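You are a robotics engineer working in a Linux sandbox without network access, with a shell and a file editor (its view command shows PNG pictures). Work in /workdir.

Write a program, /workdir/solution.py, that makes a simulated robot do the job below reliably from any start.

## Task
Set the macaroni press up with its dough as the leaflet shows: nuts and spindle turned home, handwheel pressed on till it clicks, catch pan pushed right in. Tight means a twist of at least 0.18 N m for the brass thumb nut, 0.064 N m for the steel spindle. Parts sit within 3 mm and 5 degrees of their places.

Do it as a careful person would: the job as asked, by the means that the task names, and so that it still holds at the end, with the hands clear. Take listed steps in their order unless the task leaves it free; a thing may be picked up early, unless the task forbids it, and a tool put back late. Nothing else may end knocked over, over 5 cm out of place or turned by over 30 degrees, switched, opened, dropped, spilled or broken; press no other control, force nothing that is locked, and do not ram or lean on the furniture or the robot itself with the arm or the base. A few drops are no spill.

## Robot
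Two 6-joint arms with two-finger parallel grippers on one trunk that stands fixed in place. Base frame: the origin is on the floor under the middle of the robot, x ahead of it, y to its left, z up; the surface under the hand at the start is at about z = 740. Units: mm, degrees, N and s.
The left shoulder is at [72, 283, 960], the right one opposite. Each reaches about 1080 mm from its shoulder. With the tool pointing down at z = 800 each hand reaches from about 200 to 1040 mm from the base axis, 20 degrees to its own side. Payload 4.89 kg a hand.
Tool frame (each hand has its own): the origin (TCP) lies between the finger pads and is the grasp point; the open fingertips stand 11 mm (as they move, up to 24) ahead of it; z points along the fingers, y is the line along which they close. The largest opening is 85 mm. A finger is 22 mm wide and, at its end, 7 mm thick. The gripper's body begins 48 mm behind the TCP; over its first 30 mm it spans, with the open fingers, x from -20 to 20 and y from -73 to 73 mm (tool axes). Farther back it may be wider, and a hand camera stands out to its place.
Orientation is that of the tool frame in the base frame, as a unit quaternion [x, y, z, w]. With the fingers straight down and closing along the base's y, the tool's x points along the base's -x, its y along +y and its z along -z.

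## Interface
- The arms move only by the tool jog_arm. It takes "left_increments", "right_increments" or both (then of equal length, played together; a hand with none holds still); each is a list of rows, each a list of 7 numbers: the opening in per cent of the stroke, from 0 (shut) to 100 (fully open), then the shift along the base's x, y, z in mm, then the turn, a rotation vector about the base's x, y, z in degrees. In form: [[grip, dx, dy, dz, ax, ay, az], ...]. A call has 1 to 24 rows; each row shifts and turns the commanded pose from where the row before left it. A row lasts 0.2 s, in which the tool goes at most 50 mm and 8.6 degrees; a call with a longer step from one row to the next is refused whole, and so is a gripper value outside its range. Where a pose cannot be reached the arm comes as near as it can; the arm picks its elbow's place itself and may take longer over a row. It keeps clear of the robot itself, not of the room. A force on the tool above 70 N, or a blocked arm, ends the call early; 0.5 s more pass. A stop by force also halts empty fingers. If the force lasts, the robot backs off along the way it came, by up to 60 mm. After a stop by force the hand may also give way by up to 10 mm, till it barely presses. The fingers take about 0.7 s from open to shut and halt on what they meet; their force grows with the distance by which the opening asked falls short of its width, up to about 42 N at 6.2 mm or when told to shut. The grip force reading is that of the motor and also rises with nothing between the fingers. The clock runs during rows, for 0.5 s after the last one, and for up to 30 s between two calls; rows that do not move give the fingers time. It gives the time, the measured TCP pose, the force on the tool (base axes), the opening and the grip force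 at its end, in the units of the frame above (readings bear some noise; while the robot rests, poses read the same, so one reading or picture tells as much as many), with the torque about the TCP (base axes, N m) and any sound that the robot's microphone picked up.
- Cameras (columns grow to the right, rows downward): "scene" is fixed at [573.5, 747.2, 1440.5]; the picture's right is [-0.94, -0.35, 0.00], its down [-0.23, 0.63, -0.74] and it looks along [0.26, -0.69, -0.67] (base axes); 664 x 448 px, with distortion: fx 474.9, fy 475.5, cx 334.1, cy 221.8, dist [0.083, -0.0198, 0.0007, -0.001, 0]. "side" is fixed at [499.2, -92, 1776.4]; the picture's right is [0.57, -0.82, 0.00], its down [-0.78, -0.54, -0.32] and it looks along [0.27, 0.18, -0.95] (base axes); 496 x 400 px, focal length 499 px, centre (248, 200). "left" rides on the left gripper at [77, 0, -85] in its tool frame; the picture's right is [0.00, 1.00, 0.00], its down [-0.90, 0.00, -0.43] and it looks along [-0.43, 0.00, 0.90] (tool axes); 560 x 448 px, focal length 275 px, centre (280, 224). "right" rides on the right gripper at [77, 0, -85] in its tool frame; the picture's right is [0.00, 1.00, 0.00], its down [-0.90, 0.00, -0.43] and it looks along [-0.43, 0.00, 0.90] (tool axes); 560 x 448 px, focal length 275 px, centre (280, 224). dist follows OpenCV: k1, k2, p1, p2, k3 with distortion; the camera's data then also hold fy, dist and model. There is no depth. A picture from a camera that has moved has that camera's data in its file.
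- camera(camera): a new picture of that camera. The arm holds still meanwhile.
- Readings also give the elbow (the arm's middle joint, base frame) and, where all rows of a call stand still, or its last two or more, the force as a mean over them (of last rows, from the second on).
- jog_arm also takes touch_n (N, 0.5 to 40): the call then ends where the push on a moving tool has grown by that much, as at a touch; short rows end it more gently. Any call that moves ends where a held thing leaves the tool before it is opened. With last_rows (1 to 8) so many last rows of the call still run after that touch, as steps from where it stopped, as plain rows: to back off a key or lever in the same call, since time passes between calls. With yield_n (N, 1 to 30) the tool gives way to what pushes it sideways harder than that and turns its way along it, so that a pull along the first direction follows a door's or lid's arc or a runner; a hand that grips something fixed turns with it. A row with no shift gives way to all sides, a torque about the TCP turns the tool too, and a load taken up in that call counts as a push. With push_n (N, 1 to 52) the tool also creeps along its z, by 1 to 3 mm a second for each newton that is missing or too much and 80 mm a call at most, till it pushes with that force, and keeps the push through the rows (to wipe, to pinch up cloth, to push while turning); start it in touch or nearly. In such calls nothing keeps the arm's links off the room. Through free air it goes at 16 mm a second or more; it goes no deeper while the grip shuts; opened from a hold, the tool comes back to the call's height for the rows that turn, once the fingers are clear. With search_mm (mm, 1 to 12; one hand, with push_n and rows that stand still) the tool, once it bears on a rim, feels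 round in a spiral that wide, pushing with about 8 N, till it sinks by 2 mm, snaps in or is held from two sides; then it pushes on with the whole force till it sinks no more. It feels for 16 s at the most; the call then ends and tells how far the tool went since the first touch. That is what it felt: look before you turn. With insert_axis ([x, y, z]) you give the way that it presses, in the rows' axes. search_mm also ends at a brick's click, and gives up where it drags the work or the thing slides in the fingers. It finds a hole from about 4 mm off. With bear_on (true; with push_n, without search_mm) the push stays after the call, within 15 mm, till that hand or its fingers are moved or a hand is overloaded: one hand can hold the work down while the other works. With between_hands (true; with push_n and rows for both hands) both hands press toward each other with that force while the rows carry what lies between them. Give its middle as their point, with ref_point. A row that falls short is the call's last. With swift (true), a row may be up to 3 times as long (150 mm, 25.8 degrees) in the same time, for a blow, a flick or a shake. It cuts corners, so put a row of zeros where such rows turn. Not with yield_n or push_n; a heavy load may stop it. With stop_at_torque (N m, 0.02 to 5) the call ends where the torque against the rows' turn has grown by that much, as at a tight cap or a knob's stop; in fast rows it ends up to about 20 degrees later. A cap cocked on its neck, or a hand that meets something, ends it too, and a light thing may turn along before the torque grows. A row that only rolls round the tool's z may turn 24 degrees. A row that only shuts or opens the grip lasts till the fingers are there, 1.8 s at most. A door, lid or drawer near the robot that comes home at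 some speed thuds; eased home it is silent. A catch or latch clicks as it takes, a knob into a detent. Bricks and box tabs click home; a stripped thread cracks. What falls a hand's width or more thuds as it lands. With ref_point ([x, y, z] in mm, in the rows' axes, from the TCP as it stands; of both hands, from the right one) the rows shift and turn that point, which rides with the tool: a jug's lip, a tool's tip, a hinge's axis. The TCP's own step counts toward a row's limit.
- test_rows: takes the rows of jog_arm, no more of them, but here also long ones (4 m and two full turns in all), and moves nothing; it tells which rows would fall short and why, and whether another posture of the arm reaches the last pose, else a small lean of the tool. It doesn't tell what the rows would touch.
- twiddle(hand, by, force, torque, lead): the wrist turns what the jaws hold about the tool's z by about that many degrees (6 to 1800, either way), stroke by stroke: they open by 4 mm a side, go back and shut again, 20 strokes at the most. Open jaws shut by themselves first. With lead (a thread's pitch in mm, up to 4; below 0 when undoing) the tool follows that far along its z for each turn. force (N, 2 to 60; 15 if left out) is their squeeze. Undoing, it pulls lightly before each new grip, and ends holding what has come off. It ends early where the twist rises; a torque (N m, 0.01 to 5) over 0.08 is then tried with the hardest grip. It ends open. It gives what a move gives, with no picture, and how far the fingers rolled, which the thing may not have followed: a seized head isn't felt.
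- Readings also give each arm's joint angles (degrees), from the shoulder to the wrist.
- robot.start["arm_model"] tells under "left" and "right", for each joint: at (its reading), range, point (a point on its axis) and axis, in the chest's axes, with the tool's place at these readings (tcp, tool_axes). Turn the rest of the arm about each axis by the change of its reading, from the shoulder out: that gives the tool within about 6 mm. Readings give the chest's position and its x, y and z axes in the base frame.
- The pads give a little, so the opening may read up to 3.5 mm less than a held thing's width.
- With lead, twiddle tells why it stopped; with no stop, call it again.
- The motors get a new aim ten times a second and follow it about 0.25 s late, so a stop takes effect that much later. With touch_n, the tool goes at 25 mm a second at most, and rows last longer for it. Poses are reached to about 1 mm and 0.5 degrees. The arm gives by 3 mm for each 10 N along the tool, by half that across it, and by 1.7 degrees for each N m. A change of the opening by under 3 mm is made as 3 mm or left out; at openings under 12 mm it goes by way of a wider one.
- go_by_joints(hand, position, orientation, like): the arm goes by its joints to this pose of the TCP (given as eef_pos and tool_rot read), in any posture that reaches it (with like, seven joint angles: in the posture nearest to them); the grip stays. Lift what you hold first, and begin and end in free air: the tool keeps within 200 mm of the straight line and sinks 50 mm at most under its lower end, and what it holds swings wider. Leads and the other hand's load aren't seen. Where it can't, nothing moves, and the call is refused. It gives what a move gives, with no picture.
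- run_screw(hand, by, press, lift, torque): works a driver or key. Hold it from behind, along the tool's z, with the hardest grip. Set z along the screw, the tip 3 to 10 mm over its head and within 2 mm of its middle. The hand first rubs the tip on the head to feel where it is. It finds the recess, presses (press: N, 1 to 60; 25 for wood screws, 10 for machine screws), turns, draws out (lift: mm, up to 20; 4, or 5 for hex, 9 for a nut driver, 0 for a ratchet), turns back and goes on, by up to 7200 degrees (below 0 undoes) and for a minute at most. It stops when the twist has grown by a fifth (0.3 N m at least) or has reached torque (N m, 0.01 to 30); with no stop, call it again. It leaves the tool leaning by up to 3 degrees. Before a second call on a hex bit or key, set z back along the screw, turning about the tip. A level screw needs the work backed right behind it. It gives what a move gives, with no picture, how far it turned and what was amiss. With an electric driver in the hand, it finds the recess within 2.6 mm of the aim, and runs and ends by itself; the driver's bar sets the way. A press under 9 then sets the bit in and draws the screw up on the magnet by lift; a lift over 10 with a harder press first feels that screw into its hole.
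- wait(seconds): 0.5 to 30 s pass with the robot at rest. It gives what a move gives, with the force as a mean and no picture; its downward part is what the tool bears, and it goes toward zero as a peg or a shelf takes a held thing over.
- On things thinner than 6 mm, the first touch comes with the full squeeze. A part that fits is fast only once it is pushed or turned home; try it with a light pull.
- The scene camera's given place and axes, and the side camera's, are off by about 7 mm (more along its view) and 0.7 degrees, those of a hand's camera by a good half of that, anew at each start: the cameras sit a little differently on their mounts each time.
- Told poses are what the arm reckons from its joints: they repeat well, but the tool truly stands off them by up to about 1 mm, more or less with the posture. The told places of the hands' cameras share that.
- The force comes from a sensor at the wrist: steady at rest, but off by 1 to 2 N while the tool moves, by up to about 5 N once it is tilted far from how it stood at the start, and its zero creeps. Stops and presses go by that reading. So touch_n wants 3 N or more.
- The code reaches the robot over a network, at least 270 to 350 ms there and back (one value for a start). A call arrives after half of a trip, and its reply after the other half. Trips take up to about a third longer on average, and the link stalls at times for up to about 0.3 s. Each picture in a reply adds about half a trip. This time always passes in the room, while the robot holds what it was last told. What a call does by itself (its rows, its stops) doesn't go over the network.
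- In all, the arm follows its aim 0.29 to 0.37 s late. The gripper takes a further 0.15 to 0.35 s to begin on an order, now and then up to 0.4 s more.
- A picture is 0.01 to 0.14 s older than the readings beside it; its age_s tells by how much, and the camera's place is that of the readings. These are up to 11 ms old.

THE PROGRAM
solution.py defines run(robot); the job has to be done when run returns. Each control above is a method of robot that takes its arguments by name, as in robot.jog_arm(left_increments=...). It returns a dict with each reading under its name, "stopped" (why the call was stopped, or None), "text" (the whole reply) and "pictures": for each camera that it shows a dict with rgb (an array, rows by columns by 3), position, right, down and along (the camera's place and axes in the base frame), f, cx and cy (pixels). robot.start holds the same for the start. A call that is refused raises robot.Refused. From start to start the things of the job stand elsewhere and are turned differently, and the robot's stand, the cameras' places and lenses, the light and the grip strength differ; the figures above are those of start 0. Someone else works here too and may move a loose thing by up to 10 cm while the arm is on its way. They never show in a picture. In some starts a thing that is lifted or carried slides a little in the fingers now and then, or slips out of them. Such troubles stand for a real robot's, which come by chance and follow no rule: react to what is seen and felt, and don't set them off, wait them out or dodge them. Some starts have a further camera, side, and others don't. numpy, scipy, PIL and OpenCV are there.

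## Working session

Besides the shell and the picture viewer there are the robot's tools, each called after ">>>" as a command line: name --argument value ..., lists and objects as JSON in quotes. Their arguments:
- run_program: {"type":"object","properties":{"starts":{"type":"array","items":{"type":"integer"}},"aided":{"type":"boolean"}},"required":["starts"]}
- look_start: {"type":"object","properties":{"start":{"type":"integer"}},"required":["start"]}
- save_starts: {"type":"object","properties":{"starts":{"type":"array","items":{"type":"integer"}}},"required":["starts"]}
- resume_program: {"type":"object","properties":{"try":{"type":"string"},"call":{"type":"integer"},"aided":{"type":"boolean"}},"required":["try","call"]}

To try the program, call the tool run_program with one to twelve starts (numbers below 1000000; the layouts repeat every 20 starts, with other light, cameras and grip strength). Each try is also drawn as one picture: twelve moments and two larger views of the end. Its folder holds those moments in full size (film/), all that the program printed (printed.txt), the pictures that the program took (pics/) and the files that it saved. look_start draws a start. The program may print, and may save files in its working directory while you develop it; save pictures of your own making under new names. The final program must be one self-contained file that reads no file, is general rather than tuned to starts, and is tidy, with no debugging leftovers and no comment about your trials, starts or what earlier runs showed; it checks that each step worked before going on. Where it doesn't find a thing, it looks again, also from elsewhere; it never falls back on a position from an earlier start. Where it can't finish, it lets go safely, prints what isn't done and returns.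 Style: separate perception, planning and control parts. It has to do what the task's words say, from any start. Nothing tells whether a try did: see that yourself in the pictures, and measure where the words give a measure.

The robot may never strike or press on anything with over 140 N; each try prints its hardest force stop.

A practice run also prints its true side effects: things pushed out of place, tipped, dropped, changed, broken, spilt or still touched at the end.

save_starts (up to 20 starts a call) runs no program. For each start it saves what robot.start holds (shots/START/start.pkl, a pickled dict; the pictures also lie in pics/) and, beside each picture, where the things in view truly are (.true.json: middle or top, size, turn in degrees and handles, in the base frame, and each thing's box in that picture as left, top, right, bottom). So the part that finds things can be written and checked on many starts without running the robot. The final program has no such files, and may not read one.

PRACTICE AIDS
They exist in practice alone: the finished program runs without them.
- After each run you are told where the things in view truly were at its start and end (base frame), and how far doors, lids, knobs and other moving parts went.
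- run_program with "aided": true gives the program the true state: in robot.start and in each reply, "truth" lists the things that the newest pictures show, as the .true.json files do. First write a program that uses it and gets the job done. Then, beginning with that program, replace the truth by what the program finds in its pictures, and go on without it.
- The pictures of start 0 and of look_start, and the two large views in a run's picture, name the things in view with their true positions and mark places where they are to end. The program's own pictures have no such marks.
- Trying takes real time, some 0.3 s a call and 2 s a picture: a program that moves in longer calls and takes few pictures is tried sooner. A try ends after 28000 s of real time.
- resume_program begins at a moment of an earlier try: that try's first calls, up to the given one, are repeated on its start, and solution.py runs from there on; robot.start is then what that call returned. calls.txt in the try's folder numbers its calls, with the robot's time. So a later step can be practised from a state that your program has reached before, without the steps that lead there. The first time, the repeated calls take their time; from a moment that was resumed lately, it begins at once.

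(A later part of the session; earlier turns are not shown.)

```bash
cd /workdir && cat src/c_planning.py
```

```text
# ======================================================================================
# Planning
# ======================================================================================

HIGHEST = 1055.0  # of the TCP, so that the wrist stays under the shelf
OVER_POSTS = 207.0  # in the stand's frame: at this height a part clears the studs
STANDOFF = 50.0  # from here a hand has its last look at a part
CLEAR = 0.03  # the risk of a pose that is well away from everything
STILL = np.zeros((1, 3))
WAY_UP = UP * np.array([[0], [15], [35], [70], [120]])
PAN_LAID = Pose([0, -52, 14])  # in the stand's frame: the pan's nose is between the rails
PAN_LIFT = 11.0  # it is carried there over the rails and under the deck
PAN_HOVER = 60.0  # and comes straight down before the deck from this much higher


class Chain:
    """An arm's joints, as the robot describes them."""

    def __init__(self, start, side):
        model = start["arm_model"][side]
        chest = Pose(start["chest position"], np.transpose(start["chest axes"]))
        self.home, self.limits, points, axes = (np.delete(model[key], 2, 0) for key in ("at", "range", "point", "axis"))
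        self.points, self.axes = chest(points), unit(axes @ chest.R.T)
        self.tool = chest @ Pose(model["tcp"], np.transpose(model["tool_axes"]))
        self.sense = np.sign(self.axes[5] @ self.tool.axis)

    def _forward(self, angles):
        moved, points, axes = Pose(np.zeros(3)), [], []
        for angle, point, axis in zip(angles - self.home[:5], self.points, self.axes):
            points.append(moved(point))
            axes.append(moved.R @ axis)
            R = turn(axis * angle)
            moved = moved @ Pose(point - R @ point, R)
        return moved @ self.tool, np.array(points), np.array(axes)

    def posture(self, pose):
        """The wrist's roll about the tool's z and balls that cover the forearm; None if out of reach."""
        angles = self.home[:5]
        for _ in range(15):
            tool, points, axes = self._forward(angles)
            error = np.r_[pose.p - tool.p, 300 * (pose.axis - tool.axis)]
            if np.abs(error).max() < 1:
                break
            step = np.linalg.lstsq(np.c_[np.cross(axes, tool.p - points), 300 * np.cross(axes, tool.axis)].T, error)[0]
            angles = angles + np.degrees(step) / max(1, np.abs(step).max() / 0.5)
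        else:
            return None
        roll = wrap(self.sense * self.home[5] + turn_between(tool.R, pose.R) @ tool.axis)
        if abs(roll) > 168 or np.any(angles < self.limits[:5, 0] + 12) or np.any(angles > self.limits[:5, 1] - 12):
            return None
        joints = [points[2], points[3], points[4], tool([0, 0, -242]), tool([0, 0, -190])]
        centres = np.vstack([np.linspace(a, b, 1 + int(np.linalg.norm(b - a) / 40)) for a, b in zip(joints, joints[1:])])
        return roll, np.c_[centres, np.full(len(centres), 52)]

    def reaches(self, position):
        return self.posture(Pose(position, pointing_down())) is not None

    def within_reach(self, pose):
        """A pose, drawn toward the shoulder as far as the arm needs."""
        inward = unit((self.points[0] - pose.p) * [1, 1, 0])
        return next(filter(self.posture, (pose.shifted(inward * by) for by in range(0, 400, 8))), pose)


class Scene:
    """What is known of the things on the table."""

    def __init__(self):
        self.stand = self.leaflet = self.holder = None
        self.loose = []  # sightings
        self.seated = []
        self.views = []  # from high up, for what the models leave out
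        self.misses = []  # the tool poses in which taking a part has just failed
        self.dents = []  # the directions in which the dough has given way

    def press(self):
        pieces = [(seat.part.shape, self.stand @ seat.pose) for seat in self.seated]
        return [(STAND.shape, self.stand)] + pieces if self.stand else []

    def note(self, seen):
        """Enters a sighting in place of those that it contradicts."""
        self.loose = [other for other in self.loose if np.linalg.norm(other.middle - seen.middle) > 22] + [seen]
        if seen.part is SPINDLE and seen.score < GUESSED and seen.pose.tilt < 10 and abs(seen.pose.p[2] - BOARD) < 6:
            self.holder = Pose(seen.pose.p)

    def forget(self, *sightings):
        self.loose = [seen for seen in self.loose if seen not in sightings]

    def settle(self, seat):
        """Enters a part as seated, in place of the guesses at where it may lie."""
        self.loose = [seen for seen in self.loose if seen.part is not seat.part or seen.score < GUESSED]
        self.seated.append(seat)

    def dented(self, tool):
        """How often the dough has given way along the line on which a tool closes."""
        return sum((dent @ tool.R[:, 1]) ** 2 for dent in self.dents)

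    def solids(self, but=None):
        others = [(LEAFLET.shape, self.leaflet), (HOLDER, self.holder)]
        others += [(seen.part.shape, seen.pose) for seen in self.loose if seen is not but]
        return self.press() + [(shape, pose) for shape, pose in others if pose]

    def room(self, points):
        """Distances of points from the press and the leaflet."""
        solids = self.press() + [(LEAFLET.shape, self.leaflet)] * bool(self.leaflet)
        return np.min([shape.distances(at.inverse()(points)).min(0) for shape, at in solids], axis=0)

    def cells(self, xs, ys):
        """Places where a loose part may be: on the table, on the boards or on a flat top of the press."""
        cells = lattice(xs, ys, LEVELS)
        return cells[(self.room(cells + UP * 6) > 4) & ((cells[:, 2] <= BOARD) | (self.room(cells - UP * 2) < 0))]

    def admits(self, seen):
        """Whether a sighting can be that of a loose part."""
        return seen is not None and seen.score > SEEN and self.room(seen.middle[None])[0] > 0

    def ground(self, points):
        """Height of the table, or of a board if one is there or may be."""
        near, far = ((points * [1, 1, 0] + UP * BOARD)[:, None] + ring(radius, 0, 6) for radius in (5, 22))
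        table, wood = ([has_colour(self.views, around, name) for around in (near, far)] for name in ("table", "wood"))
        return np.where(table[0] - 3 * wood[0] + (table[1] - wood[1]) / 2 > 0.15, TABLE, BOARD)

    def doubt(self, points):
        """Share of the points that pictures show, but never against bare table or board."""
        shown = free = np.zeros(len(points), bool)
        for view in self.views:
            pixels = view.project(points[:, None])
            bare = view.sample(pixels, view.colour("table")) + view.sample(pixels, view.colour("wood")) > 0.4
            shown, free = shown | view.shows(pixels)[:, 0], free | (view.shows(pixels) & bare)[:, 0]
        return np.mean(shown & ~free)

    def risk(self, chain, pose, hand, shifts=STILL, but=None):
        """How near an arm comes to things as its tool is shifted from a pose: 0 far off, 1 or more touching."""
        posture = chain.posture(pose)
        if posture is None:
            return np.inf
        balls = np.vstack([np.c_[pose(hand[:, :3]), hand[:, 3]], posture[1]])
        centres, radii = (balls[:, :3] + shifts[:, None]).reshape(-1, 3), np.tile(balls[:, 3], len(shifts))
        risk = sum(np.exp(-((shape.distances(at.inverse()(centres)) - radii) / (2 + radii / 5)).min(1)).sum()
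                   for shape, at in self.solids(but))
        bottoms = centres[:, 2] - radii
        low, bulky = bottoms < BOARD + 20, (bottoms < TABLE + 130) & (radii > 15)
        if low.any():
            risk += np.exp(-((bottoms[low] - self.ground(centres[low])) / (1 + radii[low] / 8)).min())
        if bulky.any():
            risk += 0.2 * self.doubt(centres[bulky] - UP * radii[bulky, None])
        return risk

    def cost(self, chain, pose, *sweep, roll=0):
        """The risk, and a little more for a wrist that is far from a roll."""
        risk = self.risk(chain, pose, *sweep)
        return risk + 0.05 * ((chain.posture(pose)[0] - roll) / 120) ** 2 if risk < np.inf else risk

    def visit_cost(self, chain, tool, hand, but=None):
        """The cost of taking or leaving a part: the hand comes and goes along its fingers or straight up."""
        back = -tool.axis * np.array([[12], [28], [STANDOFF]])
        if not all(chain.posture(tool.shifted(by)) for by in (back[-1], UP * STANDOFF)):
            return np.inf
        missed = sum(np.exp(-(np.linalg.norm(turn_between(tool.R, miss.R)) / 35) ** 2) for miss in self.misses
                     if np.linalg.norm(tool.p - miss.p) < 30)
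        return self.cost(chain, tool, hand, np.vstack([WAY_UP, back, back[-1] + WAY_UP[2:]]), but) + 0.6 * missed


@dataclass
class Grasp:
    part: Part
    grip: Grip
    hold: Pose  # the tool in the part's frame
    lean: float  # of the tool from the part's axis
    spare: float  # by how much the fingers are opened beyond the part's width
    tool: Pose  # where the part is taken

    @property
    def opening(self):
        return self.grip.width + self.spare

    @property
    def hand(self):
        return np.vstack([hand_spheres(self.grip.width), hand_spheres(self.opening)])

    @property
    def fits(self):
        """Whether the pads bear on the part and nothing else of the hand meets it."""
        hand = hand_spheres(self.grip.width + 5)
        pads = self.hold(lattice([-6, 0, 6], [self.grip.width / 2 - 1.5], finger_reach(self.grip.width) - np.r_[3, 8, 15]))
        return (self.part.shape.distances(self.hold(hand[:, :3])) - hand[:, 3]).min() > 0 \
            and self.part.shape.distances(pads).min() < 0.5

    @property
    def load(self):
        """The hand with the part in it."""
        points = self.hold.inverse()(self.part.shape.edges(np.array([1e4, 0, 0]))[0][::4])
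        return np.vstack([hand_spheres(self.grip.width), np.c_[points, np.full(len(points), 12)]])


def lean_cost(pose):
    return 0.25 * ((180 - pose.tilt) / 45) ** 3


def cheapest(options, dear):
    """The least cost and its thing among (cost, thing) pairs, where dear(thing) adds to the cost."""
    least, best = np.inf, None
    for cost, thing in sorted(options, key=lambda option: option[0]):
        if cost >= least:
            break
        cost += dear(thing)
        if cost < least:
            least, best = cost, thing
    return least, best


def grasps(seen, grip, leans):
    """The grasps of a sighted part, each with its cost for a leaning tool, a shallow grip and tight fingers."""
    part = seen.part
    for at in [seen.pose] + [seen.pose @ Pose(UP * part.height, UPSIDE_DOWN)] * part.reversible:
        for spin, lean, short in product(grip.spins, leans, (0, 3, 6)):
            R = pointing_down(spin, lean)
            hold = Pose(grip.middle + R[:, 2] * (grip.depth - short - finger_reach(grip.width)), R)
            cost = lean_cost(at @ hold) + 0.025 * short ** 2
            if cost < 1.5:
                yield cost, Grasp(part, grip, hold, lean, 20, at @ hold)
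                yield cost + 0.15, Grasp(part, grip, hold, lean, 10, at @ hold)


def settings(grasp):
    """Ways to set a held part down, with their costs: upright, so that it tips toward that, or still upside down."""
    hand, part = grasp.hand, grasp.part
    for tip in (0, 30, 50, 65, 75, 85, 180) if abs(grasp.lean) > 60 and part is not SPINDLE else (0,):
        R = turn(grasp.hold.R[:, 1] * np.sign(grasp.lean) * tip)
        tool = Pose(-UP * part.shape.lowest(R), R) @ grasp.hold
        drop = max(0, 2 + (hand[:, 3] - tool(hand[:, :3])[:, 2]).max())
        yield lean_cost(tool) + tip / 80 + 0.5 * (tip > 70) + drop / 6, Pose(UP * (drop - part.shape.lowest(R)), R)


def plan_grasp(scene, chain, seen):
    """A straight grasp or, where that is hard to make, a leaning one to stand the part upright with."""
    part = seen.part
    options = list(grasps(seen, part.grip, [0]))
    if seen.pose.tilt > 12:
        leans = [lean * side for lean in (15, 30, 45, 60, 75, 90, 105, 120, 128, 135, 150, 165, 180) for side in (-1, 1)]
        grips = [*part.other_grips] + [part.grip] * (part is not DOUGH)
        options += [(cost + 0.3 + min(cost for cost, _ in settings(grasp)), grasp)
                    for grip in grips for cost, grasp in grasps(seen, grip, leans) if grasp.fits]
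    return cheapest(options, lambda grasp: scene.visit_cost(chain, grasp.tool, grasp.hand, seen)
                    + 0.8 * (part is DOUGH) * scene.dented(grasp.tool))


def plan_pan_entry(scene, chain, grasp, but=None):
    """Where the held pan comes down before the deck: straight, or with its handle swung aside."""
    handle = np.vstack([grasp.hand, [*grasp.hold.inverse()([0, -64, 13]), 9]])
    options = []
    for yaw in (0, -12, 12, -24, 24):
        R = turn(UP * yaw)
        options.append((abs(yaw) / 200, Pose([0, -47 - 35 * abs(R[1, 0]), PAN_LAID.p[2] + PAN_LIFT] - R[:, 1] * 35, R)))

    def dear(entry):
        tool = scene.stand @ entry @ grasp.hold
        return scene.cost(chain, tool, handle, WAY_UP, but) if chain.posture(tool.shifted(UP * PAN_HOVER)) else np.inf

    return cheapest(options, dear)


def plan_pan_grasp(scene, chain, seen):
    """A grasp of the pan's handle with which it can also be laid between the rails."""
    def dear(grasp):
        cost = scene.visit_cost(chain, grasp.tool, grasp.hand, seen)
        cost += scene.cost(chain, scene.stand @ PAN_LAID @ grasp.hold, grasp.hand, WAY_UP, seen)
        return cost + plan_pan_entry(scene, chain, grasp, seen)[0] if cost < 5 else cost + 5

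    return cheapest(grasps(seen, PAN.grip, range(-40, 41, 5)), dear)


def plan_pan_turn(scene, chain, seen):
    """After how many parts the pan is laid ready: after all, unless the press would then bar the arm's way."""
    costs = {}
    for count in (len(SEATS), 7, 1):
        later = copy(scene)
        later.seated = SEATS[:count]
        later.loose = [other for other in scene.loose if other.part not in [seat.part for seat in later.seated]]
        costs[count] = plan_pan_grasp(later, chain, seen)[0]
        if costs[count] < 0.6:
            break
    return min(costs, key=costs.get)


def plan_pan_push(scene, chain, way):
    """The pose in which shut fingers end when they have pushed the pan's handle in by a given way."""
    options, out = [], -scene.stand.R[:, 1]
    for spin, sideways, outward, aside in product(range(0, 360, 90), range(-40, 41, 10), range(0, 41, 10), (0, -9, 9)):
        R = turn([outward, 0, 0]) @ turn([0, sideways, 0]) @ pointing_down(spin)
        x, y, z = (lattice([-11, 11], [-8, 8], [finger_reach(0)]) @ R.T).T
        tool = scene.stand @ Pose([aside - x.mean(), -70 - y.max(), 19 - z.min()], R)
        options.append((lean_cost(tool) + abs(aside) / 40, tool))
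    sweep = np.vstack([out * np.arange(0, way, 20)[:, None], out * way + WAY_UP, out * 15 + WAY_UP])
    return cheapest(options, lambda tool: scene.cost(chain, tool, hand_spheres(0), sweep))


def plan_seating(scene, chain, grasp, seat):
    """Where a held part is lowered to, turned so that the hand keeps clearest; a screw's has room to turn."""
    hand = np.vstack([hand_spheres(grasp.grip.width + spare) for spare in (0, 14)])

    def dear(place):
        tool = scene.stand @ place @ grasp.hold
        near, high = tool.shifted(UP * seat.hover), tool.shifted(UP * max(seat.hover, OVER_POSTS - place.p[2]))
        if not chain.posture(near):
            return np.inf
        way = np.vstack([np.linspace(tool.p, near.p, 3), np.linspace(near.p, chain.within_reach(high).p, 4)])
        return scene.cost(chain, tool, hand, way - tool.p, roll=-110 if seat.thread else 0)

    return cheapest([(0, seat.pose @ Pose(UP * seat.rest, turn(UP * spin))) for spin in grasp.grip.spins], dear)


def free_spots(scene, chains, near):
    """Bare, flat places to stand a part on that the arms reach, the best first."""
    spots = lattice(np.arange(450, 800, 15), near[1] + np.arange(-450, 451, 15), [TABLE, BOARD])
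    around = spots[:, None] + np.r_[ring(42, 0, 12), ring(20, 0, 6)]
    bare = np.where(spots[:, 2] == TABLE, *(has_colour(scene.views, around, name) for name in ("table", "wood")))
    room = np.min([shape.distances(at.inverse()(spots + UP * 8)).min(0) for shape, at in scene.solids()], axis=0)
    cost = 4 * (1 - bare) + np.exp((50 - room) / 20) + np.linalg.norm(spots - near, axis=1) / 500
    kept = []
    for index in np.argsort(cost):
        if all(np.linalg.norm(spots[index] - spot) > 35 for _, spot in kept) \
                and all(chain.reaches(spots[index] + UP * 200) for chain in chains):
            kept.append((cost[index], spots[index]))
            if len(kept) == 6:
                break
    return kept


def plan_put_down(scene, chain, grasp, next_chain):
    """Where, and how turned, a held part is set down so that it can be taken anew."""
    spots = [(0, scene.holder.p)] if grasp.part is SPINDLE else free_spots(scene, [next_chain], grasp.tool.p)
    options = [(spot_cost + cost, Pose(spot, R) @ setting)
               for spot_cost, spot in spots for cost, setting in settings(grasp) for R in turned(360, 30)]
    return cheapest(options, lambda pose: scene.visit_cost(chain, pose @ grasp.hold, grasp.hand))


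def plan_look(scene, chain, position, yaw, lean):
    """The lowest clear pose at or over a position, as near to a yaw as the wrist can roll."""
    bearing = np.degrees(np.arctan2(*(position - chain.points[0])[1::-1]))
    R = pointing_down(bearing + np.clip(wrap(yaw - bearing), -155, 155), lean)
    for z in np.r_[np.arange(position[2], HIGHEST, 15), HIGHEST]:
        pose = chain.within_reach(Pose([*position[:2], z], R))
        if scene.risk(chain, pose, hand_spheres(95)) < CLEAR:
            break
    return pose


def between(start, end, roll, share):
    """A pose on the way from one to another along which the tool rolls by the given angle."""
    swing = turn_between(start.R, end.R @ turn(-UP * roll))
    return Pose(start.p + share * (end.p - start.p), turn(share * swing) @ start.R @ turn(UP * share * roll))


def plan_route(scene, chain, start, end, roll, hand):
    """The two corners of a way that rises no higher than it needs to, crosses over and comes down."""
    for z in np.r_[np.arange(max(start.p[2], end.p[2]), HIGHEST, 20), max(HIGHEST, end.p[2])]:
        corners = [chain.within_reach(pose.shifted(UP * (z - pose.p[2]))) for pose in (start, end)]
        count = 2 + int(max(np.linalg.norm(corners[1].p - corners[0].p) / 25, abs(roll) / 15))
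        if all(scene.risk(chain, between(*corners, roll, share), hand) < 3 * CLEAR for share in np.linspace(0, 1, count)):
            break
    return corners
```

```bash
cd /workdir && sed -n 1,330p src/d_control.py
```

```text
# ======================================================================================
# Control
# ======================================================================================

OPEN = 85.0
PINCH = 43.8  # the opening at which the fingers hold the dough with some 2 N, well under what dents it
SEATED = 4.5  # a part that a picture shows no higher than this over its seat has gone in
ATTEMPTS = 14


class Setback(Exception):
    """A step went wrong; another attempt may put it right."""


def steps_through(poses):
    return [np.r_[b.p - a.p, turn_between(a.R, b.R)] for a, b in zip(poses, poses[1:])]


def eased_steps(start, end, pace, roll=0.0):
    """Rows of a straight move that begins and ends at half its pace (mm a row)."""
    angle = abs(roll) + np.linalg.norm(turn_between(start.R, end.R @ turn(-UP * roll)))
    length = max(np.linalg.norm(end.p - start.p) / pace, angle / 8.3)
    if length < 0.003:
        return []
    count = int(np.ceil(length))
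    shares = np.r_[0, (np.arange(count) + 0.5) / count, 1] if length > 0.3 else [0, 1]
    return steps_through([between(start, end, roll, share) for share in shares])


def pause(rows):
    return [np.zeros(6)] * rows


class Arm:
    """The moves and readings of one arm."""

    def __init__(self, robot, side, scene):
        self.robot, self.side, self.scene = robot, side, scene
        self.outward = 1 if side == "left" else -1
        self.chain, self.camera = Chain(robot.start, side), Camera()
        self.opening, self.grasp, self.sounds = OPEN, None, ""
        self.offset = told_tool_pose(robot.start["pictures"][side]).p - robot.start[side + "_eef_pos"]
        self._take(robot.start)

    def _take(self, reply):
        self.reply = reply
        self.pose = Pose(self.read("eef_pos") + self.offset, Rotation.from_quat(self.read("tool_rot")).as_matrix())
        self.sounds += str(reply.get("heard") or "")

    def read(self, name):
        return np.array(self.reply[f"{self.side}_{name}"], float)

    @property
    def roll(self):
        return self.chain.sense * self.read("joint angles")[6]

    def look(self):
        picture = self.robot.camera(camera=self.side)["pictures"][self.side]
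        return View(picture, self.camera, self.read("gripper_width"))

    def jog(self, steps, **options):
        """Runs rows of shift and turn; tells why they were stopped, if they were."""
        for first in range(0, len(steps), 24):
            rows = [[100 * self.opening / OPEN, *map(float, step)] for step in steps[first:first + 24]]
            self._take(self.robot.jog_arm(**{self.side + "_increments": rows}, **options))
            if self.reply["stopped"]:
                return self.reply["stopped"]
        return None

    def move(self, steps):
        stopped = self.jog(steps)
        if stopped:
            raise Setback(stopped)

    def set_fingers(self, opening):
        self.opening = float(np.clip(opening, 0, OPEN))
        self.move(pause(1))

    def glide(self, pose, pace=20):
        self.move(eased_steps(self.pose, pose, pace) + pause(2))

    def travel(self, pose):
        """Goes up, across and down to a pose."""
        posture = self.chain.posture(pose)
        if posture is None:
            raise Setback("a pose is out of reach")
        roll = posture[0] - self.roll
        hand = self.grasp.load if self.grasp else hand_spheres(max(self.opening, self.read("gripper_width")))
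        rise, fall = plan_route(self.scene, self.chain, self.pose, pose, roll, hand)
        pace = 30 if self.grasp else 45
        self.move(eased_steps(self.pose, rise, pace) + eased_steps(rise, fall, pace, roll)
                  + eased_steps(fall, pose, 22) + pause(2))

    def creep(self, pose, pace=2.0, touch=5.0):
        """Goes toward a pose until something is touched; gives the way that is left."""
        start = self.pose
        angle = np.linalg.norm(turn_between(start.R, pose.R))
        count = int(max(np.linalg.norm(pose.p - start.p) / pace, angle / 2)) + 1
        if not self.jog(steps_through([between(start, pose, 0, i / count) for i in range(count + 1)]), touch_n=touch):
            self.jog(pause(2))
        return (pose.p - self.pose.p) @ unit(pose.p - start.p)

    def grip_force(self):
        """The middle one of three readings at rest."""
        forces = []
        for _ in range(3):
            self.jog(pause(1))
            forces.append(self.read("finger_force"))
        return np.median(forces)

    def loaded(self):
        """Whether anything is between the fingers, be they shut or only drawn up to the dough."""
        if self.opening:
            return self.read("finger_force") > 1 or self.grip_force() > 0.35
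        return self.read("gripper_width") > 8

    def holds(self, grip):
        return self.loaded() and (self.opening > 0 or abs(self.read("gripper_width") - grip.width) < 4.5)

    def park(self):
        self.opening = OPEN
        self.travel(Pose([430, self.outward * 420, 1040], pointing_down()))


class Screwing:
    """Turns a held nut or spindle home, stroke by stroke."""

    FIRST, LAST, UTMOST = -165.0, 135.0, 166.0  # the wrist's roll: a stroke's ends, and its limit in tightening

    def __init__(self, arm, seat):
        self.arm, self.thread, self.grip = arm, seat.thread, arm.grasp.grip
        self.home = arm.scene.stand(seat.pose.p)
        self.height = (arm.pose @ arm.grasp.hold.inverse()).p[2] - self.home[2]
        self.zero = 0.0

    @property
    def twist(self):
        return self.arm.read("moment")[2] - self.zero

    def _rows(self, angle, size, pitch):
        count = int(np.ceil(abs(angle) / size))
        return [np.r_[-UP * pitch * angle / count / 360, self.arm.pose.axis * angle / count]] * count if count else []

    def _turn(self, rows, **options):
        before = self.arm.roll
        stopped = self.arm.jog(rows, **options)
        self.height -= (self.arm.roll - before) / 360 * self.thread.pitch
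        if not self.arm.holds(self.grip):
            raise Setback("it left the fingers while it was turned")
        return stopped

    def catch(self):
        """The first stroke, about the thread's own axis and under a light push; the part has to sink with it."""
        arm, start, height = self.arm, self.arm.pose, self.height
        axis = (start @ arm.grasp.hold.inverse()).p
        poses = [Pose(axis, turn(-UP * angle)) @ start.shifted(-axis) for angle in np.arange(0, self.LAST - arm.roll, 8)]
        self._turn(steps_through(poses) + pause(1), push_n=5, stop_at_torque=2 * self.thread.torque)
        if start.p[2] - arm.pose.p[2] < 0.7 * (height - self.height) - 0.8:
            raise Setback("the thread does not catch")

    def regrip(self):
        arm, grip = self.arm, self.grip
        pose = Pose(self.home + UP * (max(self.height, 0) + grip.level), pointing_down(arm.pose.yaw + 180))
        back = (arm.roll - self.FIRST + 4) // grip.spins.step * grip.spins.step
        arm.set_fingers(grip.width + 14)
        count = int(np.ceil(back / 23))
        arm.move(eased_steps(arm.pose, pose, 10) + [np.r_[0, 0, 0, UP * back / max(count, 1)]] * count + pause(2))
        self.zero = arm.read("moment")[2]
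        arm.set_fingers(0)

    def stroke(self):
        """Turns on, briskly while home is still far; tells whether the twist has risen."""
        pitch, angle = self.thread.pitch, self.LAST - self.arm.roll
        brisk = np.clip((self.height - 1.2) / pitch * 360, 0, angle)
        return self._turn(self._rows(brisk, 20, pitch) + self._rows(angle - brisk, 6, pitch), stop_at_torque=self.thread.snug)

    def tighten(self):
        """Turns on in small steps until the twist that stays at rest is high enough."""
        for _ in range(24):
            if self.arm.roll > self.UTMOST:
                break
            self._turn(self._rows(self.thread.step, self.thread.step, self.thread.pitch) + pause(2))
            if self.twist >= self.thread.torque:
                return True
        return False

    def drive(self):
        for _ in range(int(max(self.height, 0) / self.thread.pitch * 1.2) + 6):
            self.regrip()
            if self.stroke() and self.tighten():
                if abs(self.height) > 3.5:
                    raise Setback("it is tight, but not at the end of its thread")
                return
        raise Setback("it does not get tight")


class Job:
    def __init__(self, robot):
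        self.robot, self.scene = robot, Scene()
        self.left, self.right = self.arms = [Arm(robot, side, self.scene) for side in ("left", "right")]
        self.busy = self.left  # the arm that is over the table
        self.fitters = {}  # for each seat whose part has been taken, the arm that puts it in

    def use(self, arm):
        if self.busy is not arm:
            self.busy.park()
        self.busy = arm
        return arm

    def view_from(self, arm, position, yaw=0.0, lean=0.0):
        arm.opening = OPEN
        arm.travel(plan_look(self.scene, arm.chain, position, yaw, lean))
        return arm.look()

    # ---- finding things

    def stand_in(self, view):
        found = search([view], STAND, lattice(np.arange(400, 950, 6), np.arange(-350, 350, 6), [TABLE]))
        return found[0].pose if found and found[0].score > 0.4 else None

    def find_stand(self, arm):
        for x, y in ((700, 0), (600, 120), (780, -120), (520, -120), (800, 150)):
            self.scene.stand = self.stand_in(self.view_from(arm, [x, y * arm.outward, 1045])) or self.scene.stand
            if self.scene.stand:
                return
        raise Setback("the stand is not to be seen")

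    def calibrate(self, arm):
        views = []
        for yaw, lean, ahead, z in ((-60, 0, 30, 1000), (0, -12, 70, 1030), (60, 0, 30, 1000)):
            position = self.scene.stand.p * [1, 1, 0] + turn(UP * yaw * arm.outward) @ [ahead, 0, z]
            views.append(self.view_from(arm, position, yaw * arm.outward, lean))
        arm.camera.mount = NOMINAL_MOUNT
        self.scene.stand, support = calibrate(arm.camera, views, self.stand_in(views[1]) or self.scene.stand)
        if support < 0.5:
            self.scene.stand = None
            raise Setback("the stand does not look as it should")

    def follow_stand(self, arm, view):
        """Brings the stand's pose up to date."""
        covers = self.scene.press()[1:]
        if arm.grasp:
            covers.append((arm.grasp.part.shape, view.tool @ arm.grasp.hold.inverse()))
        guess = Pose([*self.scene.stand.p[:2], TABLE], turn(UP * self.scene.stand.yaw))
        pose, support = fit([view], STAND.shape, guess, six([2, 2, 0.5], [0.02, 0.02, 1]), (5, 3, 2, 1.5, 1.5), covers)
        if support < 0.35:
            self.scene.stand = self.stand_in(view) or self.scene.stand
            raise Setback("the stand is not where it was")
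        self.scene.stand = pose

    def survey(self, arm, parts, wide=False):
        """Looks over an arm's side of the table for parts."""
        scene = self.scene
        x, y = scene.stand.p[:2]
        spots = [(-50, 330), (110, 300), (30, 170)] + [(-110, 60), (-130, 250), (150, 90), (40, 450)] * wide
        views = [self.view_from(arm, [min(x + ahead, 850), y + aside * arm.outward, 1045]) for ahead, aside in spots]
        scene.views = [view for view in scene.views if view.camera is not arm.camera] + views
        if not scene.leaflet:
            found = search(views, LEAFLET, lattice(np.arange(x + 90, 1100, 5), np.arange(-300, 400, 5), [TABLE]))
            scene.leaflet = found[0].pose if found and found[0].score > SEEN else None
        cells = scene.cells(np.arange(330, 980, 3), y + arm.outward * np.arange(-60 * wide, 560, 3))
        for part in parts:
            earlier = [seen for seen in scene.loose if seen.part is part and (seen.middle[1] - y) * arm.outward > 0]
            missing = sum(seat.part is part for seat in self.undone())
            found = search(views, part, cells, [*part.rests, *part.fallen * wide], 30, earlier)
            found = list(filter(scene.admits, found))[:missing]
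            if len(found) == missing:
                scene.forget(*earlier)
            for seen in found:
                if all(other.part is part or seen.score > other.score or np.linalg.norm(other.middle - seen.middle) > 22
                       for other in scene.loose):
                    scene.note(seen)

    def known(self, part):
        return max((seen for seen in self.scene.loose if seen.part is part), key=lambda seen: seen.score, default=None)

    def fitter(self, seat):
        """The arm that puts a part in: that of the part's side, unless only the other reaches the seat."""
        seen = self.known(seat.part)
        arms = sorted(self.arms, key=lambda arm: arm.outward * (self.scene.stand.p[1] - seen.middle[1]))
        hover = self.scene.stand(seat.pose.p) + UP * (seat.rest + seat.hover + seat.part.grip.level + 6)
        return next((arm for arm in arms if arm.chain.reaches(hover)), arms[0])

    def fetcher(self, seen, fitter):
        """The fitter if it reaches a part well, else the arm whose shoulder is nearer."""
        if fitter.chain.reaches(np.r_[seen.middle[:2], 900]):
            return fitter
        return min(self.arms, key=lambda arm: np.linalg.norm(arm.chain.points[0] - seen.middle))

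    def locate(self, part):
        """A sighting of a part; where there is none, each side of the table is looked over again."""
        for arm in sorted(self.arms, key=lambda arm: arm is not self.busy):
            if not self.known(part):
                self.survey(self.use(arm), [part], wide=True)
        if not self.known(part):
            raise Setback("it is not to be seen")
        return self.known(part)

    def look_closely(self, arm, seen):
        """Two views from near by, and the sighting that they bear out."""
        scene, part = self.scene, seen.part
        for _ in range(3):
            x, y = seen.pose([0, -20 * (part is PAN), part.height / 2])[:2]
            z = 865 + max(part.height, 55) / 2
            views = [self.view_from(arm, [x, y, z], yaw) for yaw in sorted((-40, 40), key=lambda a: abs(a + arm.roll))]
            scene.forget(seen)
            for reach in (40 + 30 * (part is PAN), 150):
                found = recognise(views, part, scene.cells(*(middle + np.arange(-reach, reach, 2.5) for middle in (x, y))))
                if scene.admits(found):
                    break
            else:
                break
            near, seen = seen.middle, found
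            scene.note(seen)
            if np.linalg.norm(seen.middle - near) < 30:
                return views, seen
        raise Setback("it is not where it was")

    # ---- taking and putting down

    def fetch(self, seat):
        """Gets a part into the hand that is to put it in, by way of the table if need be; gives that arm."""
        for _ in range(7):
            seen = self.locate(seat.part)
            fitter = self.fitter(seat)
            arm = self.use(self.fetcher(seen, fitter))
            if self.take(arm, seen) and arm is fitter:
                self.fitters[seat], arm.sounds = arm, ""
```

```bash
cd /workdir && sed -n 330,640p src/d_control.py; cat x_drop.py; cat z_debug.py
```

```text
                self.fitters[seat], arm.sounds = arm, ""
                return arm
            self.put_down(arm, fitter)
        raise Setback("it cannot be stood upright")

    def take(self, arm, seen):
        """Picks a part up; tells whether it is held fit for putting in."""
        scene, part = self.scene, seen.part
        views, seen = self.look_closely(arm, seen)
        by_handle = part is PAN and seen.pose.tilt < 45
        cost, grasp = (plan_pan_grasp if by_handle else plan_grasp)(scene, arm.chain, seen)
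        if cost > 12:
            raise Setback("there is no room to take it")
        scene.misses.append(grasp.tool)
        arm.opening = grasp.opening
        arm.travel(grasp.tool.shifted(-grasp.tool.axis * STANDOFF))
        views.append(arm.look())
        if fit(views[-1:], part.shape, seen.pose, six(1.5, 2), (4, 3, 2, 1.5))[1] < 0.35:
            raise Setback("it was moved")
        grasp.tool = grasp.tool.shifted(refine(views, part, seen.pose, six([1, 1, 0.3], 0.1), (3, 2, 1.5)).middle - seen.middle)
        if arm.creep(grasp.tool, 4) > 3.5:
            raise Setback("the fingers met something")
        grasp.hold = grasp.hold @ Pose(grasp.tool.inverse()(arm.pose.p) * [1, 0, 1])
        self.grip(arm, grasp)
        scene.forget(seen)
        scene.misses.clear()
        arm.glide(arm.pose.shifted(UP * (45 if part is SPINDLE else 25)), 10)
        if not arm.holds(grasp.grip):
            raise Setback("it slipped out")
        return by_handle or (not grasp.lean and seen.pose.tilt < 8)

    def grip(self, arm, grasp):
        if grasp.part is DOUGH:
            self.pinch(arm)
        else:
            arm.set_fingers(0)
        if not arm.holds(grasp.grip):
            raise Setback("the fingers missed it")
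        arm.grasp = grasp

    def pinch(self, arm):
        """Draws the fingers up to the dough. Where it gives way too easily, it is later taken across that line."""
        arm.opening = PINCH - 1.5 * self.scene.dented(arm.pose)
        arm.jog(pause(1))
        if 0.35 < arm.grip_force() < 1.3:
            self.scene.dents.append(arm.pose.R[:, 1])
            raise Setback("it gives way in the fingers")

    def check_hold(self, arm, view):
        grasp = arm.grasp
        expected = grasp.hold.inverse()
        squeeze = (arm.read("gripper_width") + 2.2) / 48 if grasp.part is DOUGH else 1
        pose, support = held_pose(view, grasp.part, expected, expected(grasp.grip.middle), squeeze)
        if not arm.holds(grasp.grip):
            raise Setback("it slipped out")
        if support > 0.4:
            grasp.hold = pose.inverse()

    def let_go(self, arm, width, rise=45):
        arm.grasp = None
        arm.set_fingers(width + 14)
        arm.glide(arm.pose.shifted(-arm.pose.axis * rise), 12)

    def put_down(self, arm, next_arm):
        """Sets the held part down on a free spot, as nearly upright as it can."""
        grasp, part = arm.grasp, arm.grasp.part
        spot = plan_put_down(self.scene, arm.chain, grasp, next_arm.chain)[1]
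        if spot is None:
            raise Setback("there is no room to put it down")
        above = UP * (45 if part is SPINDLE else 30)
        arm.travel(spot.shifted(above) @ grasp.hold)
        self.check_hold(arm, arm.look())
        arm.glide(spot.shifted(above * 0.8) @ grasp.hold, 10)
        arm.creep(spot.shifted(-UP * (1 if part is DOUGH else 3)) @ grasp.hold, touch=3)
        self.scene.note(Sighting(part, spot, GUESSED))
        if part is DOUGH:
            self.scene.dents.clear()
        self.let_go(arm, grasp.grip.width + 6 if spot.tilt < 1 else OPEN)

    def free_hand(self, in_place):
        """Puts down what is still held (in place, or if it is stuck: on what is under it), opens and rises."""
        arm = self.busy
        arm.jog(pause(2))
        if arm.grasp and arm.loaded():
            if not in_place and arm.creep(arm.pose.shifted(UP * min(40, HIGHEST - arm.pose.p[2])), 4, 12) < 10:
                self.put_down(arm, arm)
                return
            arm.creep(Pose([*arm.pose.p[:2], TABLE], arm.pose.R), 4, 3)
        if arm.grasp:
            self.scene.note(Sighting(arm.grasp.part, Pose([*arm.pose.p[:2], BOARD]), GUESSED))
        arm.grasp = None
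        if arm.pose.p[2] < HIGHEST - 30:
            arm.set_fingers(max(arm.opening, arm.read("gripper_width") + 12))
            arm.creep(arm.pose.shifted(-arm.pose.axis * 30), 4, 12)

    # ---- putting the press together

    def bring(self, arm, seat):
        """Carries the held part to just over its seat and lines it up; gives where it is to be lowered to."""
        scene, grasp = self.scene, arm.grasp
        place = plan_seating(scene, arm.chain, grasp, seat)[1]
        if place is None:
            raise Setback("its place is out of reach")
        for height in sorted({max(seat.hover, OVER_POSTS - place.p[2]), seat.hover}, reverse=True):
            over = arm.chain.within_reach(scene.stand @ place.shifted(UP * height) @ grasp.hold)
            if np.linalg.norm((arm.pose.p - over.p)[:2]) < 60 and np.linalg.norm(turn_between(arm.pose.R, over.R)) < 20:
                arm.glide(over, 15)
            else:
                arm.travel(over)
            view = arm.look()
            self.check_hold(arm, view)
            self.follow_stand(arm, view)
        arm.glide(scene.stand @ place.shifted(UP * (seat.hover - 2)) @ grasp.hold, 10)
        return scene.stand @ place @ grasp.hold

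    def lower(self, arm, seat, tool):
        """Lowers the held part until it bears, feeling round if it stands on a rim; tells whether it went in."""
        if seat.part is DOUGH:
            arm.creep(tool, touch=3)
        else:
            arm.creep(tool.shifted(-UP * (3 if seat.thread else 1)))
            if arm.pose.p[2] - tool.p[2] > seat.leeway:
                arm.jog(pause(3), push_n=10, search_mm=4, insert_axis=[0, 0, -1])
        if not arm.holds(arm.grasp.grip):
            raise Setback("it slipped out")
        return arm.pose.p[2] - tool.p[2] < seat.leeway

    def take_in_place(self, arm, seat, height):
        """Takes hold of a part that stands in line over its seat; gives where it is to be lowered to."""
        scene = self.scene
        grasp = next(grasps(Sighting(seat.part, scene.stand @ seat.pose, GUESSED), seat.part.grip, [0]))[1]
        place = plan_seating(scene, arm.chain, grasp, seat)[1]
        if place is None:
            raise Setback("its place is out of reach")
        tool = scene.stand @ place @ grasp.hold
        arm.opening = grasp.opening
        arm.travel(tool.shifted(UP * (height - seat.rest + 25)))
        if arm.creep(tool.shifted(UP * (height - seat.rest))) > 3.5:
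            raise Setback("the fingers met something")
        self.grip(arm, grasp)
        return tool

    def fasten(self, arm, seat, caught):
        """Screws or presses the lowered part home, if it is one that needs it, and lets go of it."""
        width = arm.grasp.grip.width
        if seat.thread:
            screwing = Screwing(arm, seat)
            if not caught:
                screwing.catch()
            arm.grasp = None
            screwing.drive()
        if seat.part is HANDWHEEL:
            for force in (18, 27, 36, 45):
                if "snap" not in arm.sounds:
                    arm.jog(pause(6), push_n=force)
            if "snap" not in arm.sounds:
                raise Setback("it does not click")
        self.let_go(arm, width, 25)

    def height_over(self, seat):
        """Looks, from up to three sides, how high a part stands over its seat; infinite if it is not there."""
        scene, arm, height = self.scene, self.use(self.fitters[seat]), np.inf
        for yaw in (wrap(arm.pose.yaw + 180), -35, 35):
            if height > SEATED:
                view = self.view_from(arm, scene.stand(seat.pose.p) + UP * (seat.part.height + 45), yaw)
                self.follow_stand(arm, view)
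                height = min(height, height_over_seat(view, seat, scene.stand, scene.press()))
        return height

    def put_in(self, seat):
        """Puts a part in, going on from where an earlier attempt has left it."""
        height = self.height_over(seat) if seat in self.fitters else np.inf
        if height == np.inf:
            arm = self.fetch(seat)
            if not any(self.lower(arm, seat, self.bring(arm, seat)) for _ in range(3)):
                raise Setback("it does not go in")
            self.fasten(arm, seat, caught=False)
        elif height > SEATED or seat.fast:
            arm = self.fitters[seat]
            tool = self.take_in_place(arm, seat, height)
            if height > seat.rest + seat.leeway and not self.lower(arm, seat, tool):
                raise Setback("it does not go in")
            self.fasten(arm, seat, caught=height < seat.rest - 2)
        if not seat.fast and self.height_over(seat) > SEATED:
            self.scene.note(Sighting(seat.part, self.scene.stand @ seat.pose, GUESSED))
            raise Setback("it does not sit in its place")
        self.scene.settle(seat)

    def pan_pose(self):
        """Looks where the pan lies between the rails, in the stand's frame; None if it does not."""
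        scene, arm = self.scene, self.use(self.fitters[PAN_HOME])
        inward = scene.stand.R[:, 1]
        yaw = np.degrees(np.arctan2(inward[1], inward[0]))
        views = [self.view_from(arm, scene.stand.p - inward * 60 + UP * 260, wrap(yaw + side)) for side in (-30, 30)]
        self.follow_stand(arm, views[-1])
        pose = pan_between_rails(views, scene.stand, scene.press())
        if pose:
            scene.loose = [seen for seen in scene.loose if seen.part is not PAN]
        return pose

    def lay_pan(self):
        """Leads the pan's nose under the deck and sets it down between the rails, unless it is there; gives its pose."""
        laid = self.pan_pose() if PAN_HOME in self.fitters else None
        if laid:
            return laid
        scene, arm = self.scene, self.fetch(PAN_HOME)
        grasp = arm.grasp
        entry = plan_pan_entry(scene, arm.chain, grasp)[1]
        if entry is None:
            raise Setback("its place is out of reach")
        arm.travel(arm.chain.within_reach(scene.stand @ entry.shifted(UP * (PAN_HOVER + 40)) @ grasp.hold))
        view = arm.look()
        self.check_hold(arm, view)
        self.follow_stand(arm, view)
        arm.glide(scene.stand @ entry.shifted(UP * PAN_HOVER) @ grasp.hold, 10)
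        for pose in (entry, PAN_LAID.shifted(UP * PAN_LIFT)):
            if arm.creep(scene.stand @ pose @ grasp.hold, 3) > 4:
                raise Setback("it meets the press")
        arm.creep(scene.stand @ PAN_LAID.shifted(-UP * 2) @ grasp.hold, 1.5, 4)
        arm.grasp = None
        arm.set_fingers(grasp.opening)
        arm.glide(arm.pose.shifted(UP * 40), 10)
        laid = self.pan_pose()
        if not laid:
            scene.note(Sighting(PAN, scene.stand @ PAN_LAID, GUESSED))
            raise Setback("it does not lie between the rails")
        return laid

    def push_pan(self):
        scene = self.scene
        way = 10 - self.lay_pan().p[1]
        plans = [(*plan_pan_push(scene, arm.chain, way), arm) for arm in self.arms]
        cost, home, arm = min(plans, key=lambda plan: plan[0] + 0.1 * (plan[2] is not self.busy))
        if cost > 12:
            raise Setback("there is no room to push it")
        inward = scene.stand.R[:, 1]
        self.fitters[PAN_HOME] = self.use(arm)
        arm.set_fingers(0)
        arm.travel(home.shifted(UP * 35 - inward * way))
        if arm.creep(home.shifted(-inward * way), 3) > 3:
            raise Setback("the fingers met something")
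        if arm.creep(home.shifted(inward * 5), 2, 6) > 7.5:
            arm.creep(home.shifted(inward * 5), 1, 12)
        arm.glide(arm.pose.shifted(-inward * 15), 8)
        arm.glide(arm.pose.shifted(UP * 50), 12)
        pose = self.pan_pose()
        if not pose or pose.p[1] < -1.5:
            raise Setback("it is not right in")
        scene.settle(PAN_HOME)

    # ---- the whole job

    def get_to_know(self, arm, parts):
        self.use(arm)
        if not self.scene.stand:
            self.find_stand(arm)
        self.calibrate(arm)
        self.survey(arm, parts)

    def tried(self, name, step, *arguments):
        """Tells whether a step went through; prints the trouble if it did not."""
        try:
            step(*arguments)
        except (Setback, self.robot.Refused) as trouble:
            print(f"{name}: {trouble}")
            return False
        return True

    def attempt(self, name, step, *arguments):
        """Repeats a step until it goes through, each time with an empty hand and now and then a fresh look round."""
        for count in range(1, ATTEMPTS + 1):
            if self.tried(name, step, *arguments):
                print(f"{name}: done")
                return
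            if not any(self.tried(name, self.free_hand, in_place) for in_place in (False, False, True)):
                break
            if count % 2 == 0 and self.scene.stand:
                self.tried(name, self.survey, self.busy, list(dict.fromkeys(seat.part for seat in self.undone())))
        raise Setback(f"{name}: given up")

    def undone(self):
        return [seat for seat in [*SEATS, PAN_HOME] if seat not in self.scene.seated]

    def assemble(self):
        self.attempt("right side", self.get_to_know, self.right, [BRIDGE, NUT, SPINDLE, HANDWHEEL])
        self.attempt("left side", self.get_to_know, self.left, [DIE, BARREL, DOUGH, PLUNGER, PAN])
        self.attempt("pan found", self.locate, PAN)
        pan_turn = plan_pan_turn(self.scene, self.fitter(PAN_HOME).chain, self.known(PAN))
        for count, seat in enumerate(SEATS):
            if count == pan_turn:
                self.attempt("pan laid ready", self.lay_pan)
            self.attempt(seat.part.name, self.put_in, seat)
        self.attempt("pan", self.push_pan)


def run(robot):
    job = Job(robot)
    if not job.tried("press", job.assemble):
        print("Not in place:", ", ".join(seat.part.name for seat in job.undone()))
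    job.tried("hands clear", job.busy.park)

def _assemble(self):
    self.attempt("right side", self.get_to_know, self.right, [BRIDGE, NUT, SPINDLE, HANDWHEEL])
    self.attempt("left side", self.get_to_know, self.left, [DIE, BARREL, DOUGH, PLUNGER, PAN])
    rng=np.random.default_rng(int(abs(self.scene.stand.p[0])*1000))
    by={s.part.name:s for s in [*SEATS,PAN_HOME]}
    for name in np.roll(_PLAN,-rng.integers(len(_PLAN))):
        seat=by[name]
        for cycle in range(_CYCLES+1):
            if _T[0]>_LIMIT: return
            t0=_T[0]
            if not self.tried('TEST',self.attempt,name,self.fetch,seat):
                _print('RESULT',name,cycle,'FAILED'); _log('RESULT',name,cycle,'FAILED'); self.tried('x',self.free_hand,True); break
            arm=self.busy; arm.look()
            _log('RESULT',name,cycle,f'{_T[0]-t0:.0f}s',_tr(name))
            if cycle==_CYCLES:
                self.tried('x',self.free_hand,False); break
            R=turn(unit([*rng.normal(size=2),0])*rng.uniform(0,_TILT)) @ arm.pose.R
            self.tried('drop',arm.glide,arm.pose.shifted(UP*rng.uniform(70,170)),30)
            if arm.chain.posture(Pose(arm.pose.p,R)): self.tried('drop',arm.glide,Pose(arm.pose.p,R),30)
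            arm.opening=arm.read('gripper_width')+8; arm.jog(pause(1))
            _log('DROP',name,_ps(arm.pose))
            self.free_hand(False)
Job.assemble=_assemble
_CYCLES,_LIMIT,_TILT=2,900,50
_PLAN=['nut','handwheel','die','spindle','plunger','barrel','nut','pan','bridge','spindle']


# ---------------------------------------------------------------- development only
import pickle as _pk, traceback as _tb, time as _time
np.set_printoptions(precision=2,suppress=True,linewidth=200)
_LOG=open('log.txt','w'); _PICS=[]; _T=[0.0]; _TRUTH={}
def _log(*a): print(f'{_T[0]:6.1f}',*a,file=_LOG,flush=True)
def _ps(p): return 'None' if p is None else f'{p.p.round(1)} y{p.yaw:.0f} t{p.tilt:.1f}'
def _wrap(owner,name,after):
    f=owner[name] if isinstance(owner,dict) else getattr(owner,name)
    def g(*a,**k):
        r=f(*a,**k); after(r,*a,**k); return r
    if isinstance(owner,dict): owner[name]=g
    else: setattr(owner,name,g)
def _truth(reply):
    for t in reply.get('truth') or []:
        if 'nut' in t['name']: _TRUTH.setdefault('nut',{})[t['centre'][2]>900,round(t['centre'][0]/40),round(t['centre'][1]/40)]=t
        else: _TRUTH[t['name'].split()[-1]]=t
    _TRUTH['last']=reply.get('truth')
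def _tr(name): return [(*map(int,t['centre']),int(t.get('yaw')),int(t.get('tilt'))) for t in _TRUTH.get('last') or [] if t['name'].endswith(name)]
def _jog(r,arm,steps,**o):
    _T[0]=arm.reply.get('time_s',_T[0]); _truth(arm.reply)
    _log(f'  jog {arm.side[0]} n{len(steps)} {o or ""} p{arm.pose.p.round(1)} roll{arm.roll:.0f} w{arm.read("gripper_width")}/{arm.opening:.0f} ff{arm.read("finger_force")} F{arm.read("contact_force")} Mz{arm.read("moment")[2]}',(r or '')[:130],arm.reply.get('heard') or '')
_wrap(Arm,'jog',_jog)
def _look(arm):
    r=arm.robot.camera(camera=arm.side); pic=r['pictures'][arm.side]; _truth(r)
    v=View(pic,arm.camera,arm.read('gripper_width')); v.index=len(_PICS); g=arm.grasp
    _PICS.append(dict(pic,rgb=cv2.imencode('.png',pic['rgb'])[1],side=arm.side,w=float(arm.read('gripper_width')),mount=(arm.camera.mount.p,arm.camera.mount.R),truth=r.get('truth'),
        stand=arm.scene.stand and (arm.scene.stand.p,arm.scene.stand.R),seated=len(arm.scene.seated),held=g and (g.part.name,g.hold.p,g.hold.R)))
    _log(f' look #{v.index} {arm.side[0]}',(v.tool.p-arm.pose.p).round(1)); return v
Arm.look=_look
G=globals()
_wrap(G,'search',lambda r,views,part,*a,**k:len(views)!=2 and _log(' search',part.name,[v.index for v in views],[f'{s.score:.2f} {_ps(s.pose)}' for s in r[:3]]))
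_wrap(G,'recognise',lambda r,views,part,c:_log(' recognise',part.name,[v.index for v in views],r and f'{r.score:.2f} ev{evidence(views,r):.0f} t{r.pose.tilt:.0f} {r.middle.round(1)}',_tr(part.name)))
_wrap(G,'calibrate',lambda r,cam,*a:_log(' calibrate',_ps(r[0]),f'{r[1]:.2f}',gap(NOMINAL_MOUNT,cam.mount)*[1,1,1,57,57,57]))
_wrap(G,'held_pose',lambda r,v,part,e,pv,sq:_log(' held',part.name,f'{r[1]:.2f}',gap(e,r[0])*[1,1,1,57,57,57],'at',(v.tool@r[0])([0,0,part.height/2]).round(1),f't{(v.tool@r[0]).tilt:.0f}',_tr(part.name)))
for _n in ('plan_grasp','plan_pan_grasp'):
    _wrap(G,_n,lambda r,*a:_log(' grasp',f'{r[0]:.2f}',r[1] and f'grip {r[1].grip.middle} lean {r[1].lean} spare {r[1].spare} {_ps(r[1].tool)}'))
for _n in ('plan_seating','plan_put_down','plan_pan_push'):
    _wrap(G,_n,lambda r,*a,_n=_n:_log(' '+_n,f'{r[0]:.2f}',_ps(r[1])))
_wrap(G,'plan_pan_turn',lambda r,*a:_log(' pan turn',r))
_wrap(G,'height_over_seat',lambda r,v,seat,*a:_log(' seat check',seat.part.name,r,_tr(seat.part.name)))
_wrap(G,'on_press',lambda r,v,part,*a:_log(' on press',part.name,r and f'{r.score:.2f} {_ps(r.pose)}'))
_wrap(Job,'follow_stand',lambda r,j,a,v:_log(' stand',_ps(j.scene.stand),'%.2f'%fit([v],STAND.shape,j.scene.stand,six(.1,.01),(1.5,),j.scene.press()[1:]+([(a.grasp.part.shape,v.tool@a.grasp.hold.inverse())] if a.grasp else []))[1]))
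_wrap(Job,'pan_pose',lambda r,j:_log(' pan on stand',_ps(r),_tr('pan')))
_wrap(Job,'lower',lambda r,j,a,seat,tool:_log(' lowered',seat.part.name,(a.pose.p-tool.p).round(1),_tr(seat.part.name)))
_wrap(Screwing,'_turn',lambda r,s,*a,**k:_log(f' screw height {s.height:.1f} twist {s.arm.read("moment")[2]-s.zero:.2f}',_tr('nut' if s.thread.pitch<2 else 'spindle')))
_print=print
def print(*a,**k):
    if 'file' not in k:
        _log('==',*a)
        if str(a[0]).endswith('done'): return
    _print(*a,**k)
_run=run
def run(robot):
    try: _run(robot)
    except Exception: _log(_tb.format_exc()); _print(_tb.format_exc()[-600:])
    finally: _log('END'); _pk.dump(_PICS,open('pics.pkl','wb'))
```

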